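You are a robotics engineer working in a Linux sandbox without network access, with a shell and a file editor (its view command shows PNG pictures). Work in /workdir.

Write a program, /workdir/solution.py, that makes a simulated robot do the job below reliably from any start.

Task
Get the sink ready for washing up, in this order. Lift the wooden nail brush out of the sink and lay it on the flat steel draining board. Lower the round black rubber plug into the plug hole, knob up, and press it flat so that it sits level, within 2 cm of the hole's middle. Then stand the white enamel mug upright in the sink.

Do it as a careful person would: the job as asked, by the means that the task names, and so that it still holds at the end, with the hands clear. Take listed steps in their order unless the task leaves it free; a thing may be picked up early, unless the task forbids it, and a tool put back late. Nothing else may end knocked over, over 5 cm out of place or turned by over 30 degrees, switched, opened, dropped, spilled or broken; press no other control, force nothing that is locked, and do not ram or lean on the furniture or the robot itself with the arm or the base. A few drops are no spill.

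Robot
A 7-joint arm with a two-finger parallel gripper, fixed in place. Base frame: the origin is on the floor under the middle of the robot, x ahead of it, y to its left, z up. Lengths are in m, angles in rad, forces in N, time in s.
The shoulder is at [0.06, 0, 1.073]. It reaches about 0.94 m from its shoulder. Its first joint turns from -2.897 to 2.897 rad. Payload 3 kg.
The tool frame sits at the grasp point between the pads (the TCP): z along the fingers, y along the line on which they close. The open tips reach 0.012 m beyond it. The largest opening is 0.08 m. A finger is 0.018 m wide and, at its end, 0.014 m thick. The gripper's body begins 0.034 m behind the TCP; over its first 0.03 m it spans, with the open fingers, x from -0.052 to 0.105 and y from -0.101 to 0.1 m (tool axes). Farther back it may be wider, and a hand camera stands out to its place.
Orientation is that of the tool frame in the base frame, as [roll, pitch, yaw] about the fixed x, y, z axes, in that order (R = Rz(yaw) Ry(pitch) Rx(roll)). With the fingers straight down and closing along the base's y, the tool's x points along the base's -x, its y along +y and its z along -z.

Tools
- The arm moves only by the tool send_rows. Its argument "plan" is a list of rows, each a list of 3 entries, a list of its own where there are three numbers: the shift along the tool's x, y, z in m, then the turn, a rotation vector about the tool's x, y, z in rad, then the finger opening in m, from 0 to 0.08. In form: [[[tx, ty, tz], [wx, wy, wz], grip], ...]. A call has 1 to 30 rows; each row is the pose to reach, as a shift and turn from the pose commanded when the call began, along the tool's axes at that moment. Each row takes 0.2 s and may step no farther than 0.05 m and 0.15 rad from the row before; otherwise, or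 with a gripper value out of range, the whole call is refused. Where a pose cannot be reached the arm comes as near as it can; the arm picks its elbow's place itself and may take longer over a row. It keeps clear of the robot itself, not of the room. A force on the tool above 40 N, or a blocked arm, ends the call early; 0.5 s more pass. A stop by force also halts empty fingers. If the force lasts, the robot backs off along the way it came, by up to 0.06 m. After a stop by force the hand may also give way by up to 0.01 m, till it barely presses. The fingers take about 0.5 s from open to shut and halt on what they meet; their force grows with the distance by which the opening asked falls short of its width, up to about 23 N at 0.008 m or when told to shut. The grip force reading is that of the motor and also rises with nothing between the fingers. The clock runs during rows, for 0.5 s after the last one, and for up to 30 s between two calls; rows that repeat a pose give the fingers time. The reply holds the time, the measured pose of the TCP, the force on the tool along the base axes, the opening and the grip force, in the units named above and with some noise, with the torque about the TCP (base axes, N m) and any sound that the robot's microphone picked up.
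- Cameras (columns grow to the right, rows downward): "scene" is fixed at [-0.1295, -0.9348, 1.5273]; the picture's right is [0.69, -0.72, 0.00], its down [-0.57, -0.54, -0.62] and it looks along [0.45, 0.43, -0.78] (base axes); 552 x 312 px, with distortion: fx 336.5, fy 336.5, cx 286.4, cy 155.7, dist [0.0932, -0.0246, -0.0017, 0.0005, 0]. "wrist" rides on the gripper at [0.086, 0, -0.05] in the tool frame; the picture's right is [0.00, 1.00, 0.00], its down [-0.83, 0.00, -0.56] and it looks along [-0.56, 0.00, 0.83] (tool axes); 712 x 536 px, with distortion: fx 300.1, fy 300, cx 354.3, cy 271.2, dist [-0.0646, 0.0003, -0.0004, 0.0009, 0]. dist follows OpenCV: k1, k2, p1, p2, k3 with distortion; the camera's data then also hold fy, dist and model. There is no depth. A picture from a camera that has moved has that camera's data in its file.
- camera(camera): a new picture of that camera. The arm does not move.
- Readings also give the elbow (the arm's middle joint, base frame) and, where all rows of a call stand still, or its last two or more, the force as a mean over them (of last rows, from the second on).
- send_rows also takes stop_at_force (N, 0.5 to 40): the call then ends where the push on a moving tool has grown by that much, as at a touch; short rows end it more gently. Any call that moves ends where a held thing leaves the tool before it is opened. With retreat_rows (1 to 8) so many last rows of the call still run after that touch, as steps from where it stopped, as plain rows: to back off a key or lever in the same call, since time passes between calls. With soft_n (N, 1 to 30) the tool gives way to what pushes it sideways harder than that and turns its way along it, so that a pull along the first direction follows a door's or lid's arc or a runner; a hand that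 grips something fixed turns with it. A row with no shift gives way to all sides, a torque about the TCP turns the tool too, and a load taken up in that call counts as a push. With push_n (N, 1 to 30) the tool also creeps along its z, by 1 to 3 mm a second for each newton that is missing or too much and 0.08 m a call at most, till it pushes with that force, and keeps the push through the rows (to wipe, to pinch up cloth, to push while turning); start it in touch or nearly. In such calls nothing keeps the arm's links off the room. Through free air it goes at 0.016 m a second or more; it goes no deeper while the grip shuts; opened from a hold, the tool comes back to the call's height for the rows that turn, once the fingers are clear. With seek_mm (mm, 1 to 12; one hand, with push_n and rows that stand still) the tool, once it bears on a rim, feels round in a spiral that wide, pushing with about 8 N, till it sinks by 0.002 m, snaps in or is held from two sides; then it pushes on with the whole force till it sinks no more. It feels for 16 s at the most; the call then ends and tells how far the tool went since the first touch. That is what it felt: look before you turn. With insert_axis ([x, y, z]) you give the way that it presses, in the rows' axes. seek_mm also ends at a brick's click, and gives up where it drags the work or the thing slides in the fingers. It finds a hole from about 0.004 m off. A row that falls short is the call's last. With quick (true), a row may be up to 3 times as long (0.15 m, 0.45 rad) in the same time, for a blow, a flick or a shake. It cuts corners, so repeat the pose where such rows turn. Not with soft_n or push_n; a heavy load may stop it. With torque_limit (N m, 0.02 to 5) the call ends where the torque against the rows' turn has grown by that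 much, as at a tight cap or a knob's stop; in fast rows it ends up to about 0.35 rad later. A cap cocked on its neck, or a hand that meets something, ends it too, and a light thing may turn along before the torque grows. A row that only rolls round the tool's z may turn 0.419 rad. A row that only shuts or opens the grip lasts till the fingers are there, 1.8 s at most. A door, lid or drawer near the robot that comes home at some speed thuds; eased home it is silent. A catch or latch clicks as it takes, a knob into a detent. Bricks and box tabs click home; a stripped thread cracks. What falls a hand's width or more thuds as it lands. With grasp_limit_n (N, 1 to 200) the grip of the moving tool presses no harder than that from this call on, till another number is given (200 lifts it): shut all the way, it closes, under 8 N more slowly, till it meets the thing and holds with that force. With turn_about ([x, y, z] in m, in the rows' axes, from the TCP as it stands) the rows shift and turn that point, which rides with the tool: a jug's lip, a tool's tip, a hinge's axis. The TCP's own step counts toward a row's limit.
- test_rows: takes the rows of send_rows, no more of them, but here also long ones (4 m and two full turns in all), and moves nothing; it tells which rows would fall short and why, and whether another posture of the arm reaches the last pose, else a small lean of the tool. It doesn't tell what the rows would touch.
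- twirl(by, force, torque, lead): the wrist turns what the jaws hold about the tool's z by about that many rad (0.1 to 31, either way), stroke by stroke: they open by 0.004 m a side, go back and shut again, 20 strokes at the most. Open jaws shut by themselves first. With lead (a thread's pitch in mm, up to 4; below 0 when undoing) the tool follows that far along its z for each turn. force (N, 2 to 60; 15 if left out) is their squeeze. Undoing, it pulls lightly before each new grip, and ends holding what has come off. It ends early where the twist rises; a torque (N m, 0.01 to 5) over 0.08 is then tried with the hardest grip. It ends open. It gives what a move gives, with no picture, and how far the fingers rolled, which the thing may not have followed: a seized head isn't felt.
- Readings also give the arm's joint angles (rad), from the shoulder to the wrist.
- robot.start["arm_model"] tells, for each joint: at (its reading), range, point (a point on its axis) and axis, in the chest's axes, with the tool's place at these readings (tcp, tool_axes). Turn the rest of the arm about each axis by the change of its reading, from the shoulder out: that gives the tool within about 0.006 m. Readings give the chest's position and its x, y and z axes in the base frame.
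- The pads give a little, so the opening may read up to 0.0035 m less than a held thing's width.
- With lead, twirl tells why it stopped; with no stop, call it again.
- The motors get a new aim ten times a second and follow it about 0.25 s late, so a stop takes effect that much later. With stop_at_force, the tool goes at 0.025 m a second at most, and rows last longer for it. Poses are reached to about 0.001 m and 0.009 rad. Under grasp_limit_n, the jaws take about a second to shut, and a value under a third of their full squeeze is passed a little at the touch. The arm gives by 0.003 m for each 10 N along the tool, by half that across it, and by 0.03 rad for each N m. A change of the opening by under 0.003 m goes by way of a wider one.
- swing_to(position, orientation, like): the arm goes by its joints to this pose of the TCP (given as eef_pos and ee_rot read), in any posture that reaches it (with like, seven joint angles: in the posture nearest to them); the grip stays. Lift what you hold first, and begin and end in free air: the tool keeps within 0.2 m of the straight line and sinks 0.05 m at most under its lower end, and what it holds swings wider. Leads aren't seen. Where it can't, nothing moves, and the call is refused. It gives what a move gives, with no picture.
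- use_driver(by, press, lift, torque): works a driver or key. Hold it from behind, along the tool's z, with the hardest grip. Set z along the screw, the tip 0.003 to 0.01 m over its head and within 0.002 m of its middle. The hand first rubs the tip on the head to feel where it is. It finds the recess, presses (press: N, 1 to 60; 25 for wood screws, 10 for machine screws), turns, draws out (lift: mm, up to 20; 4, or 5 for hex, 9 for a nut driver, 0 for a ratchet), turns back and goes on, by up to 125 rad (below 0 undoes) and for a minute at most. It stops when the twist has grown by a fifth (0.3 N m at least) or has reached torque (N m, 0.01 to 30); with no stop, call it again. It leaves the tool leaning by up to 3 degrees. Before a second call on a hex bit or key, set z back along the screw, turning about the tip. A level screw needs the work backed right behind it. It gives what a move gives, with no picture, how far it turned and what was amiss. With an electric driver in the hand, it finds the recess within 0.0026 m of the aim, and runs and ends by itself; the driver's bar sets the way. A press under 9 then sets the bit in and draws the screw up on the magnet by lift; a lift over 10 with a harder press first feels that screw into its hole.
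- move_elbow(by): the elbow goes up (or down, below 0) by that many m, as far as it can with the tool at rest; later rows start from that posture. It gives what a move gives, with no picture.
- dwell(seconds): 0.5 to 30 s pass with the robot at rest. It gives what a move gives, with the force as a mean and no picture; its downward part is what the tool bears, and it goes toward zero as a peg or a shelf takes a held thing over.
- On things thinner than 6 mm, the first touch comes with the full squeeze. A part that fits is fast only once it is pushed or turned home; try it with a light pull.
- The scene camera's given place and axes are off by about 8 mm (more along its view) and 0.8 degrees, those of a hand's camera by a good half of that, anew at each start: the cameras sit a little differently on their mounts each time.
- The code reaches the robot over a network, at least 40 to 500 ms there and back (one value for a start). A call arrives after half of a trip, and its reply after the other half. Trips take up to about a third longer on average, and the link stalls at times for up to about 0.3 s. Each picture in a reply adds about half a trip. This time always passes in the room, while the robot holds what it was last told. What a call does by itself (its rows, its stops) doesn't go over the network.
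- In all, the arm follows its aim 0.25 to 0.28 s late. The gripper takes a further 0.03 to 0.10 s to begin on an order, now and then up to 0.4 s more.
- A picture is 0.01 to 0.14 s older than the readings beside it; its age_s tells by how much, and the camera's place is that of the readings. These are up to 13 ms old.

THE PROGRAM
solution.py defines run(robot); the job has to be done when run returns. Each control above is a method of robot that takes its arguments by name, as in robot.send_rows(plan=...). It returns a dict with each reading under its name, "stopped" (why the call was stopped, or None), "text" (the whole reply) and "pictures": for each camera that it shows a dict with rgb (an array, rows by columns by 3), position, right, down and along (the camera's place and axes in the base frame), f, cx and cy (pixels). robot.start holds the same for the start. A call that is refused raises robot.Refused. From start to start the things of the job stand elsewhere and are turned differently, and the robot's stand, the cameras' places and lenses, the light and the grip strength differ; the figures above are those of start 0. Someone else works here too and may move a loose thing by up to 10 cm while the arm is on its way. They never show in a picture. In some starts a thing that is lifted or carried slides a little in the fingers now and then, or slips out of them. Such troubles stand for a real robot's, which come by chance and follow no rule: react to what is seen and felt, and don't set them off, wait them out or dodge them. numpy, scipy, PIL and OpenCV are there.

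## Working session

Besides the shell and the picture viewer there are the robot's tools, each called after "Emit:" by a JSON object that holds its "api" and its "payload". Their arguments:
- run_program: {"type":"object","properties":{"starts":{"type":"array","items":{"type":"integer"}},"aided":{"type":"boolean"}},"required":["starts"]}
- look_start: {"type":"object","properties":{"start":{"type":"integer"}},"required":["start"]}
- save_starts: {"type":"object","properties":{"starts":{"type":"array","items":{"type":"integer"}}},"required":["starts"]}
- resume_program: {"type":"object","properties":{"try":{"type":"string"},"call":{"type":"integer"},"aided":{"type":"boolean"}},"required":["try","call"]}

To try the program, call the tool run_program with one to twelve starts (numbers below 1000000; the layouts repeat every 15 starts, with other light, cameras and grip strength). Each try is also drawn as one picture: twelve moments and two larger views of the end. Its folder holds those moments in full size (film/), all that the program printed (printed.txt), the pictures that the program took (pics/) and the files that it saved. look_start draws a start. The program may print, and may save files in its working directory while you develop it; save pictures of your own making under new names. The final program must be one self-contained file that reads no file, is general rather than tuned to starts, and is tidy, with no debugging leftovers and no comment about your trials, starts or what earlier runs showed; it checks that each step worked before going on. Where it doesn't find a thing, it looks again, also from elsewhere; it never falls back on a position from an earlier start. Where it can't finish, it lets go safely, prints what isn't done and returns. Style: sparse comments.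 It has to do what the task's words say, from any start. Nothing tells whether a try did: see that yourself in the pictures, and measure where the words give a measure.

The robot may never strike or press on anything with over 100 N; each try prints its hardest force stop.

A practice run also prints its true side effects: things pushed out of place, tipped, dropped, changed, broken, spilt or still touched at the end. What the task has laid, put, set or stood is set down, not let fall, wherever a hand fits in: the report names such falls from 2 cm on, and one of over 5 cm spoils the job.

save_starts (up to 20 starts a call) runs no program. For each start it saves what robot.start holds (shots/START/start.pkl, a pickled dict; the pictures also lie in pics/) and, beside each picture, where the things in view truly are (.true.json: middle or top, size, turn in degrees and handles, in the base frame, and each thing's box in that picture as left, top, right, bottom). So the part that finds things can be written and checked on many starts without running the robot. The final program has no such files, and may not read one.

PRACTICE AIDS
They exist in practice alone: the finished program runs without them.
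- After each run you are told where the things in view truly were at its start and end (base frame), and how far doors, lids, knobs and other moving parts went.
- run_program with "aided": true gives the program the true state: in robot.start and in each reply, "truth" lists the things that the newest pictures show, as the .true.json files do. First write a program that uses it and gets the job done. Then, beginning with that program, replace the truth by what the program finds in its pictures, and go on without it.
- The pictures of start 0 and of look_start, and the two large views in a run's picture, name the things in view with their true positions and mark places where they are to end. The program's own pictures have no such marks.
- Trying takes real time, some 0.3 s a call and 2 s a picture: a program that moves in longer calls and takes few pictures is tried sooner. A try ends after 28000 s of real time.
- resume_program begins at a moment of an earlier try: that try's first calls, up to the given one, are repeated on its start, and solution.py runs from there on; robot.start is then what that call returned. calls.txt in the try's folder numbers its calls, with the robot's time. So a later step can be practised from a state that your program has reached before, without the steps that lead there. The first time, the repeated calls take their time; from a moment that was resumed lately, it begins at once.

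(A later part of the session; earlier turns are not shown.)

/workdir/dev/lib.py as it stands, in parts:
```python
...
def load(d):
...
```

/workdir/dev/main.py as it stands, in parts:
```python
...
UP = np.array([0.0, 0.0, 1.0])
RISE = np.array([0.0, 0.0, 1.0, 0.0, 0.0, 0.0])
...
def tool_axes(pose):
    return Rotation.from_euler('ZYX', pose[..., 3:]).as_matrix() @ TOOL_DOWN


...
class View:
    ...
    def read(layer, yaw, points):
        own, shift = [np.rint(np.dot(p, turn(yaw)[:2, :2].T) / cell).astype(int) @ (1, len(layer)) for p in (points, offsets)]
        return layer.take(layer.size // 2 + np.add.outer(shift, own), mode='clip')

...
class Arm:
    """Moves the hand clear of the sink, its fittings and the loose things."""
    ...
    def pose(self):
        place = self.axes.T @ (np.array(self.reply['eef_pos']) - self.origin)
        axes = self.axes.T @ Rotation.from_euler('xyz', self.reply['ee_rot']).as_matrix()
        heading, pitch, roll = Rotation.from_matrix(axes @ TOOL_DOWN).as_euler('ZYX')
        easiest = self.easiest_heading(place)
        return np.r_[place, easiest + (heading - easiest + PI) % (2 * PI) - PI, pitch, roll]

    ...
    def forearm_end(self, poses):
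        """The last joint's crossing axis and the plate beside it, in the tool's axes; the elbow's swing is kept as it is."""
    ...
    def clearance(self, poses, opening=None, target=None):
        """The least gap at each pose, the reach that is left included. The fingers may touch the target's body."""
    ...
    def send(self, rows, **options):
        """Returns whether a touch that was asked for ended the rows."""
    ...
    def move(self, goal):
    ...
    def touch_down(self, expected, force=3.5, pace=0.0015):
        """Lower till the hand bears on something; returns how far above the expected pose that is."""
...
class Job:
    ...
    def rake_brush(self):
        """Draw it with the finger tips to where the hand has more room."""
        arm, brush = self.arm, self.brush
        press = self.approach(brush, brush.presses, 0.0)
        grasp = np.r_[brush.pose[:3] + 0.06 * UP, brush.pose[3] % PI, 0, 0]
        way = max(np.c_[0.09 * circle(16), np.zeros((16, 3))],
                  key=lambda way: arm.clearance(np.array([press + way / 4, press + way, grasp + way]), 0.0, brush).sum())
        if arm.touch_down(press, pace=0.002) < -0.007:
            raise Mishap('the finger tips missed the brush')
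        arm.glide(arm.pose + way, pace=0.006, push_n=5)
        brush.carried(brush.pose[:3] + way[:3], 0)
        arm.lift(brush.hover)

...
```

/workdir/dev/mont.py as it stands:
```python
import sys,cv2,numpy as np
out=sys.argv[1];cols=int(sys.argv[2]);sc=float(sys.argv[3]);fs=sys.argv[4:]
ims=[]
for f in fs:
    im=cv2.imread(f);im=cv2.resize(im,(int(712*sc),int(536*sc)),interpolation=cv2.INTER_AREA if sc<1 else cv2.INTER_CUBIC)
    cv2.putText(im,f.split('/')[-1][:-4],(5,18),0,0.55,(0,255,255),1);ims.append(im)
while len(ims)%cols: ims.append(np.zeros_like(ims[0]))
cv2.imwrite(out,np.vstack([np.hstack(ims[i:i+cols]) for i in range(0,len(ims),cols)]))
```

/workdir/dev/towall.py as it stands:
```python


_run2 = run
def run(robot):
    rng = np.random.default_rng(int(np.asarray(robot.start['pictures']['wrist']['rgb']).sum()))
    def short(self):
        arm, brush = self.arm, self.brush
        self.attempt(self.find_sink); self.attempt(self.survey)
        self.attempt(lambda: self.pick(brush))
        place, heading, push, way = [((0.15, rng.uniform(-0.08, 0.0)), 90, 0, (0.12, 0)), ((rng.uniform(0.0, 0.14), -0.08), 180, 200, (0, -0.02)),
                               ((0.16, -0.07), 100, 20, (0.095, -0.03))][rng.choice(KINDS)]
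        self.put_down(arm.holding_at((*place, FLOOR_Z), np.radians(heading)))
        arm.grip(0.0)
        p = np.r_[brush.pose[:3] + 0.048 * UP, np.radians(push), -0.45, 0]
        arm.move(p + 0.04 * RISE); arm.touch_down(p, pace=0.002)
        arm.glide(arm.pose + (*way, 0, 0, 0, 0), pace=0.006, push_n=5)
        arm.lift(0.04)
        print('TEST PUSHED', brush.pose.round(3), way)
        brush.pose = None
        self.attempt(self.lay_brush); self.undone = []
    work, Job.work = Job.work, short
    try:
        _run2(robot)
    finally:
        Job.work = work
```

```bash
cd /workdir && for s in 63 64 65; do grep -n "" runs/014_start$s/trace.txt | cut -c1-170 | tail -12; echo; python3 - <<E
import pickle,numpy as np
for j in pickle.load(open('runs/014_start$s/joints.pkl','rb'))[-6:]: print(j[0],j[1].round(3),j[2])
E
done; python3 dev/mont.py /tmp/m.png 3 0.8 runs/014_start64/film/0[6-9]* runs/014_start64/film/1*
```

```text
36:  55.0 glide [0.1603, -0.0719, 0.7013, 100.0, 10.0, 0.0] err [-1.2, -0.6, -0.5, -1.8, -1.0, 3.6]  [0.5, -0.2, -0.9] 0.0357
37:  60.0 glide [0.1603, -0.0719, 0.6533, 100.0, 10.0, 0.0] err [1.4, -0.1, 8.4, -1.8, -1.0, 3.6] TOUCH [-0.2, -0.3, 0.3] 0.0357
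38:  60.0 touch_down above 0.4
39:  61.2 grip 0.074 0.0735 0.0
40:  62.9 glide [0.1617, -0.072, 0.7067, 100.0, 9.9, 0.2] err [-2.3, -0.2, 0.2, -2.0, 0.0, 0.0]  [0.2, 0.3, 0.5] 0.0735
41:  64.1 grip 0.08 0.0795 0.2
42:  64.1 pic 7
43:  64.1 find brush [0.1605, -0.0707, 0.64, 99.4] 0.79 terr [-1.3  0.9] tilt 0 cpu 0.8
44:  66.6 grip 0.0 0.0002 23.1
45:  71.1 glide [0.1605, -0.0707, 0.728, 20.0, -25.8, 0.0] err [2.1, -0.3, -0.1, 0.2, -4.0, 1.6]  [-0.9, 0.3, -0.5] 0.0002
46:  80.0 glide [0.5, -0.06, 1.05, 90.0, 0.0, 0.0] err [-0.6, -0.6, -0.6, -5.3, 3.0, 0.6]  [-0.1, -0.1, -1.1] 0.0002
47:  81.6 glide [0.5, -0.15, 1.05, 90.0, 0.0, 0.0] err [1.5, 0.9, 0.1, 4.7, -2.0, -3.6]  [0.4, 0.3, -0.1] 0.0002

62.9 [ 0.159 -0.072  0.707  1.744  0.173  0.004] [0.466, 0.81, 0.274, 1.918, -0.412, 0.646, 0.07]
64.1 [ 0.159 -0.072  0.707  1.744  0.173  0.004] [0.466, 0.81, 0.274, 1.918, -0.412, 0.646, 0.07]
66.6 [ 0.159 -0.072  0.707  1.744  0.173  0.004] [0.466, 0.81, 0.274, 1.918, -0.412, 0.646, 0.07]
71.1 [ 0.163 -0.071  0.728  0.349 -0.454  0.002] [1.44, 0.84, -0.595, 2.147, -0.108, 0.195, 1.566]
80.0 [ 4.990e-01 -6.100e-02  1.049e+00  1.566e+00  3.000e-03  1.000e-03] [0.145, 0.44, 0.103, 1.517, -0.049, 1.19, -0.527]
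81.6 [ 0.502 -0.149  1.05   1.576 -0.002 -0.004] [0.072, 0.206, 0.084, 1.857, -0.021, 1.077, -0.632]
39:  63.8 grip 0.074 0.0734 0.1
40:  65.5 glide [0.1492, -0.0721, 0.709, 89.7, 9.8, 0.0] err [-0.6, 0.2, 0.4, 0.0, 0.0, 0.0]  [-0.4, 0.5, -0.3] 0.0734
41:  66.9 grip 0.08 0.0793 0.0
42:  66.9 pic 7
43:  66.9 find brush [0.1495, -0.0697, 0.64, 90.0] 0.83 terr [0.7 2.4] tilt 0 cpu 0.6
44:  69.4 grip 0.0 0.0001 31.9
45:  74.3 glide [0.1495, -0.0697, 0.728, 0.0, -25.8, 0.0] err [-0.3, -0.2, -0.6, 3.5, -2.0, 5.6]  [0.5, 0.5, -0.7] 0.0001
46:  79.4 glide [0.1495, -0.0697, 0.68, 0.0, -25.8, 0.0] err [-0.3, 0.5, 8.9, 1.5, -4.0, -1.6] TOUCH [0.6, -1.1, 0.3] 0.0001
47:  79.4 touch_down above 0.9
48:  84.5 route 0.025 2 cpu 0.6
49:  87.5 glide [0.278, -0.0701, 0.86, 0.2, -25.4, 0.0] err [-0.3, 0.6, -1.3, -2.0, -11.0, -2.0]  [-1.3, 0.4, -0.5] 0.0001
50:  92.4 glide [0.5, -0.15, 1.05, 90.0, 0.0, 0.0] err [-2.2, -0.9, 0.3, -7.1, -0.0, -0.4]  [0.3, 0.4, -0.8] 0.0001

69.4 [ 1.490e-01 -7.200e-02  7.090e-01  1.566e+00  1.710e-01  1.000e-03] [1.189, 0.74, -0.054, 2.009, 0.185, 0.56, 0.209]
74.3 [ 0.149 -0.07   0.727  0.004 -0.452  0.006] [2.019, 0.986, -0.766, 1.979, 0.415, 0.689, 1.859]
79.4 [ 0.149 -0.069  0.689  0.002 -0.454 -0.002] [1.969, 1.065, -0.707, 1.922, 0.438, 0.658, 1.871]
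84.5 [ 0.278 -0.07   0.671  0.004 -0.443  0.   ] [1.777, 1.044, -0.663, 2.08, 0.468, 0.424, 1.665]
87.5 [ 0.278 -0.069  0.859  0.002 -0.454 -0.002] [2.094, 0.682, -1.068, 2.25, 0.246, 0.693, 1.682]
92.4 [ 0.498 -0.151  1.05   1.564 -0.    -0.   ] [2.496, 0.445, -2.129, 2.363, 0.429, 1.066, -0.667]
38:  67.6 touch_down above 0.2
39:  69.1 grip 0.074 0.0734 0.0
40:  71.0 glide [0.1512, -0.0717, 0.7077, 90.0, 9.7, 0.2] err [0.0, 0.9, 0.5, 0.0, -1.0, 0.0]  [0.8, -1.0, -0.4] 0.0734
41:  72.5 grip 0.08 0.0796 0.1
42:  72.5 pic 7
43:  72.5 find brush [0.1511, -0.0692, 0.64, 90.0] 0.87 terr [-0.4  0.1] tilt 0 cpu 0.7
44:  75.7 grip 0.0 0.0002 32.5
45:  80.8 glide [0.1511, -0.0692, 0.728, 0.0, -25.8, 0.0] err [-0.9, -1.0, 0.6, 2.2, -2.0, 3.6]  [1.0, -0.1, -0.2] 0.0002
46:  86.3 glide [0.1511, -0.0692, 0.68, 0.0, -25.8, 0.0] err [-0.4, -0.0, 8.9, 2.2, -2.0, 1.6] TOUCH [-0.2, 0.7, 1.3] 0.0002
47:  86.3 touch_down above 0.9
48:  94.5 glide [0.279, -0.0694, 0.86, -0.1, -25.5, -0.2] err [-1.1, -1.1, -0.1, 0.0, -7.0, -2.0]  [-0.1, 0.6, -0.3] 0.0002
49:  99.7 glide [0.5, -0.15, 1.05, 90.0, 0.0, 0.0] err [1.9, -0.4, -1.2, 5.6, -4.0, -0.6]  [1.1, 0.2, 1.1] 0.0002

75.7 [ 0.151 -0.071  0.708  1.57   0.169  0.004] [0.183, 0.878, -0.281, 1.772, 0.335, 0.714, -0.291]
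80.8 [ 0.15  -0.07   0.729  0.002 -0.452  0.004] [0.86, 1.136, -0.852, 1.895, 0.639, 0.567, 1.325]
86.3 [ 0.151 -0.069  0.689  0.002 -0.452  0.002] [0.812, 1.21, -0.794, 1.834, 0.656, 0.531, 1.344]
91.6 [ 0.279 -0.069  0.671 -0.002 -0.445 -0.004] [0.536, 1.25, -0.74, 1.761, 0.663, 0.435, 1.157]
94.5 [ 0.278 -0.07   0.86  -0.002 -0.452 -0.006] [0.752, 0.911, -1.023, 1.965, 0.501, 0.637, 1.127]
99.7 [ 5.020e-01 -1.500e-01  1.049e+00  1.576e+00 -4.000e-03 -1.000e-03] [-0.073, 0.454, -0.705, 1.625, 0.316, 1.176, -0.857]
```

View /tmp/m.png

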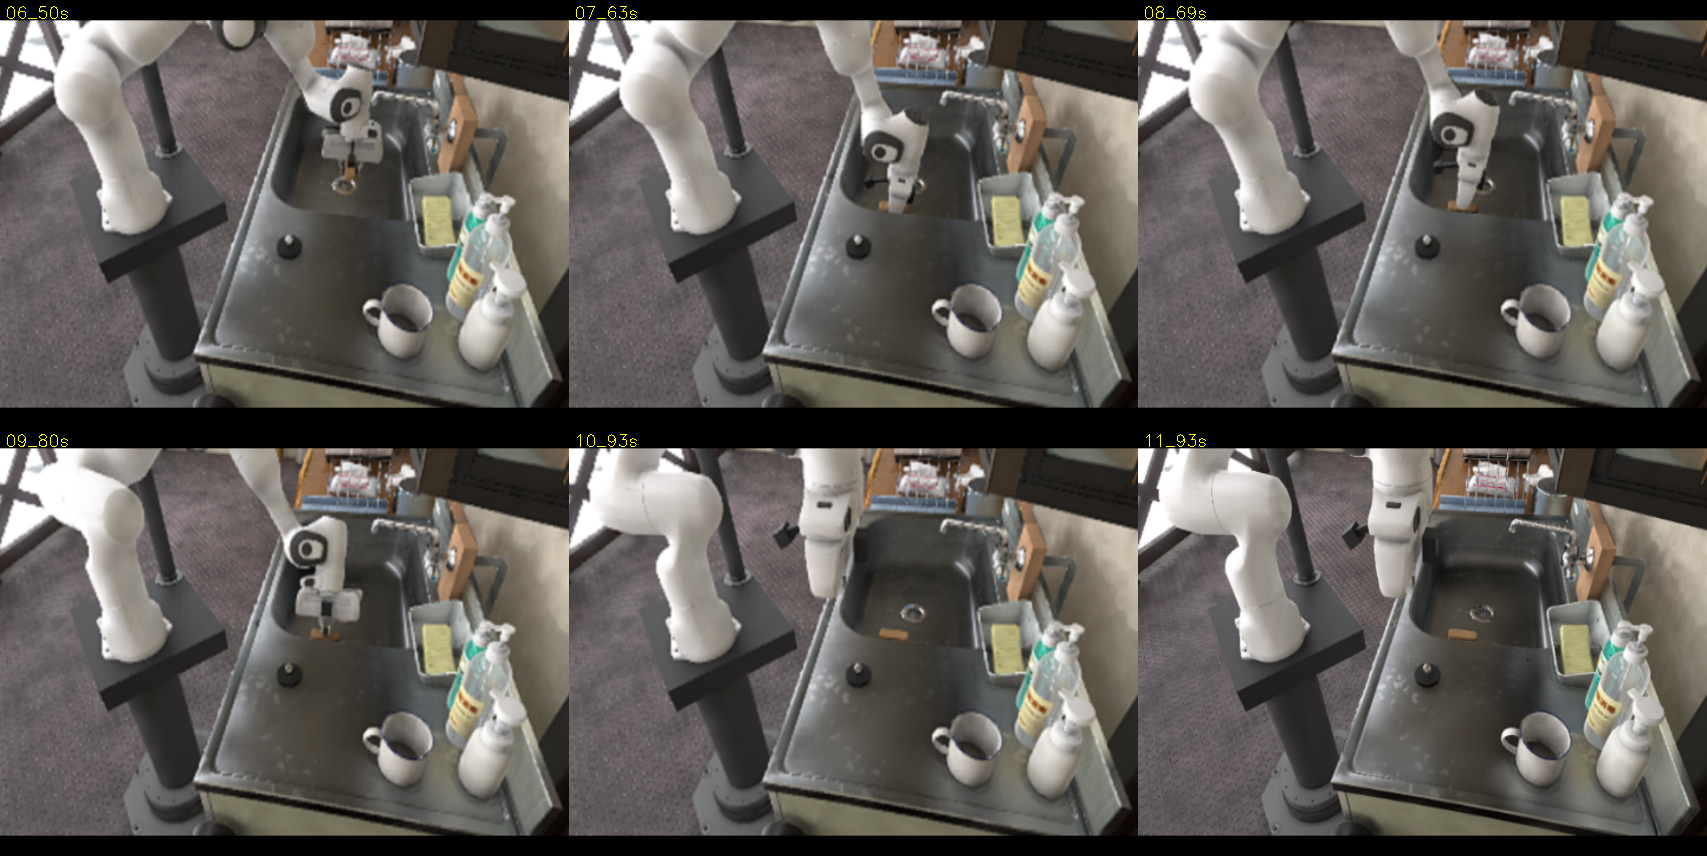

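```bash
cd /workdir/dev && python3 - <<'E'
s=open('towall.py').read()
s=s.replace("""        arm.move(p + 0.04 * RISE); arm.touch_down(p, pace=0.002)
""","""        arm.move(p + 0.04 * RISE)
        print(robot.test_rows(plan=[[((-0.045 * UP) @ tool_axes(arm.pose)).tolist(), [0, 0, 0], 0.0]])['text'][:400])
        arm.touch_down(p, pace=0.002)
        arm.send([[[0, 0, 0], [0, 0, 0], 0.0]] * 6, push_n=6)
        print(arm.pose.round(4), arm.reply['contact_force'])
""").replace("push_n=5","push_n=6")
open('towall.py','w').write(s)
E
cd .. && cat dev/main.py dev/debug.py dev/towall.py > solution.py && echo "KINDS = [0, 2]" >> solution.py
```

```text
(no output)
```

Emit:
{"api": "run_program", "payload": {"starts": [63,64], "aided": true}}

```text
start 63: the program ran to its end; ended at 83 s after 31 calls; force stops 0; side effects: none; picture: runs/015_start63/film.png
truly, at the start (base frame, m): nail brush middle [0.414, 0.55, 0.657], turned -45.0 degrees; draining board top [0.728, 0.156, 0.794], turned -45.0 degrees; sink plug middle [0.595, 0.152, 0.808], turned 135.0 degrees; plug hole top [0.406, 0.542, 0.632], turned -45.0 degrees; enamel mug middle [0.7, 0.219, 0.834], turned -108.0 degrees; sink top [0.414, 0.55, 0.64], turned -45.0 degrees
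truly, at the end (base frame, m): nail brush middle [0.475, 0.386, 0.657], turned -125.0 degrees; draining board top [0.728, 0.156, 0.794], turned -45.0 degrees; sink plug middle [0.595, 0.152, 0.808], turned 135.0 degrees; plug hole top [0.406, 0.542, 0.632], turned -45.0 degrees; enamel mug middle [0.7, 0.219, 0.834], turned -108.0 degrees; sink top [0.414, 0.55, 0.64], turned -45.0 degrees; sink drawer middle [0.701, 0.105, 0.68], slid to 0.0 (shut 0.0, open 0.33); dish soap cap middle [0.908, 0.395, 0.964], turned -57.0 degrees; foam soap pump middle [1.012, 0.296, 0.947], slid to -0.0 (shut 0.0, open 0.014); hand gel bottle middle [0.953, 0.347, 0.896], turned -45.0 degrees; dish soap bottle middle [0.908, 0.395, 0.876], turned -57.0 degrees
truly, parts that move: tap spout turns from 0 (shut) to 40 (open) degrees: 0 at the start, 0 to 0 on the way, 0 at the end; tap lever turns from 0 (shut) to 80 (open) degrees: -0 at the start, -0 to -0 on the way, -0 at the end; sink drawer slides from 0 (shut) to 330 (open) mm: 0 at the start, 0 to 0 on the way, 0 at the end; hand gel pump slides from 0 (shut) to 12 (open) mm: -0 at the start, -0 to -0 on the way, -0 at the end; foam soap pump slides from 0 (shut) to 14 (open) mm: -0 at the start, -0 to -0 on the way, -0 at the end; centre sink door turns from 0 (shut) to 100 (open) degrees: 0 at the start, 0 to 0 on the way, 0 at the end; stickered sink door turns from 0 (shut) to 88 (open) degrees: 0 at the start, 0 to 0 on the way, 0 at the end
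every row is in reach
Giving up: stopped in row 21: the arm was blocked (forearm on something outside); the commanded pose is now the measured one.
Not done: the brush is not laid on the draining board; the plug is not pressed into the plug hole; the mug is not standing in the sink.

start 64: the program ran to its end; ended at 95 s after 34 calls; force stops 0; side effects: none; picture: runs/015_start64/film.png
truly, at the start (base frame, m): nail brush middle [0.238, 0.656, 0.657], turned -45.0 degrees; draining board top [0.552, 0.262, 0.794], turned -45.0 degrees; sink plug middle [0.453, 0.247, 0.808], turned -45.0 degrees; plug hole top [0.229, 0.648, 0.632], turned -45.0 degrees; enamel mug middle [0.729, 0.297, 0.834], turned -136.0 degrees; sink top [0.238, 0.656, 0.64], turned -45.0 degrees; tap spout middle [0.391, 0.673, 0.961], turned to 0.0 degrees (shut 0.0, open 40.0)
truly, at the end (base frame, m): nail brush middle [0.314, 0.473, 0.657], turned -136.0 degrees; draining board top [0.552, 0.262, 0.794], turned -45.0 degrees; sink plug middle [0.453, 0.247, 0.808], turned -45.0 degrees; plug hole top [0.229, 0.648, 0.632], turned -45.0 degrees; enamel mug middle [0.729, 0.297, 0.834], turned -136.0 degrees; sink top [0.238, 0.656, 0.64], turned -45.0 degrees; sink drawer middle [0.524, 0.211, 0.68], slid to 0.0 (shut 0.0, open 0.33); hand gel pump middle [0.773, 0.449, 1.019], slid to -0.0 (shut 0.0, open 0.012); dish soap cap middle [0.731, 0.501, 0.964], turned -57.0 degrees; foam soap pump middle [0.835, 0.402, 0.947], slid to -0.0 (shut 0.0, open 0.014); hand gel bottle middle [0.777, 0.452, 0.896], turned -45.0 degrees; dish soap bottle middle [0.731, 0.501, 0.876], turned -57.0 degrees
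truly, parts that move: tap spout turns from 0 (shut) to 40 (open) degrees: 0 at the start, 0 to 0 on the way, 0 at the end; tap lever turns from 0 (shut) to 80 (open) degrees: -0 at the start, -0 to -0 on the way, -0 at the end; sink drawer slides from 0 (shut) to 330 (open) mm: 0 at the start, 0 to 0 on the way, 0 at the end; hand gel pump slides from 0 (shut) to 12 (open) mm: -0 at the start, -0 to -0 on the way, -0 at the end; foam soap pump slides from 0 (shut) to 14 (open) mm: -0 at the start, -0 to -0 on the way, -0 at the end
every row is in reach
[ 1.504e-01 -7.340e-02  6.889e-01 -1.500e-03 -4.500e-01 -6.000e-04] [-1.2, 0.7, 7.2]
Giving up: the arm fell short of its aim.
Not done: the brush is not laid on the draining board; the plug is not pressed into the plug hole; the mug is not standing in the sink.
```

```bash
cd /workdir && tail -4 runs/015_start63/trace.txt | cut -c1-150; cat > dev/t15.py <<'E'
import sys,pickle,glob,numpy as np,time
sys.path.insert(0,'/workdir/dev')
import main as M
from scipy.spatial.transform import Rotation as Rot
run='/workdir/runs/015_start63'
start=pickle.load(open(run+'/log.pkl','rb'))[0][1]; m=start['arm_model']
class R: pass
r=R(); r.start=start; arm=M.Arm(r,[])
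for t,pose,q,elbow,axes,origin,chest in pickle.load(open(run+'/joints.pkl','rb')):
    if abs(pose[4]+.45)>.02: continue
    arm.axes,arm.origin=axes,origin
    arm.reply={'eef_pos':origin+axes@pose[:3],'ee_rot':Rot.from_matrix(axes@M.tool_axes(pose)).as_euler('xyz'),'joint angles':q,'opening':0}
    print(t,pose.round(3),axes.T@(elbow-origin))
    for dz in (0,-.02,-.035):
        p=pose+dz*M.RISE
        pts=p[:3]+arm.forearm_end(p[None])[0]@M.tool_axes(p).T
        print(dz,arm.clearance(p[None]).round(3),pts.round(3).tolist())
E
python3 dev/t15.py; python3 dev/mont.py /tmp/m.png 2 1.5 runs/015_start63/film/09* runs/015_start63/film/08* runs/015_start64/film/09* runs/015_start64/film/08*
```

```text
  67.0 grip 0.0 0.0 23.1
  71.7 glide [0.1594, -0.0742, 0.728, 20.0, -25.8, 0.0] err [0.1, 0.7, -0.1, -1.8, 3.0, -1.6]  [-0.4, 0.0, -0.8] 0.0
  81.2 glide [0.5, -0.06, 1.05, 90.0, 0.0, 0.0] err [0.8, 0.0, -1.5, -3.3, 2.0, 1.6]  [-0.3, 0.1, -0.4] 0.0
  82.9 glide [0.5, -0.15, 1.05, 90.0, 0.0, 0.0] err [0.3, -0.4, 1.1, 5.7, -2.0, -0.4]  [0.2, -0.4, -0.1] 0.0
71.7 [ 0.159 -0.074  0.728  0.347 -0.447 -0.002] [ 0.00607501 -0.39385613  1.2349    ]
0 [0.029] [[0.106, -0.186, 0.915], [0.031, -0.193, 0.88], [0.045, -0.23, 0.881]]
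-0.02 [0.02] [[0.107, -0.186, 0.896], [0.033, -0.194, 0.861], [0.047, -0.231, 0.861]]
-0.035 [0.005] [[0.108, -0.185, 0.881], [0.034, -0.194, 0.846], [0.049, -0.231, 0.847]]
```

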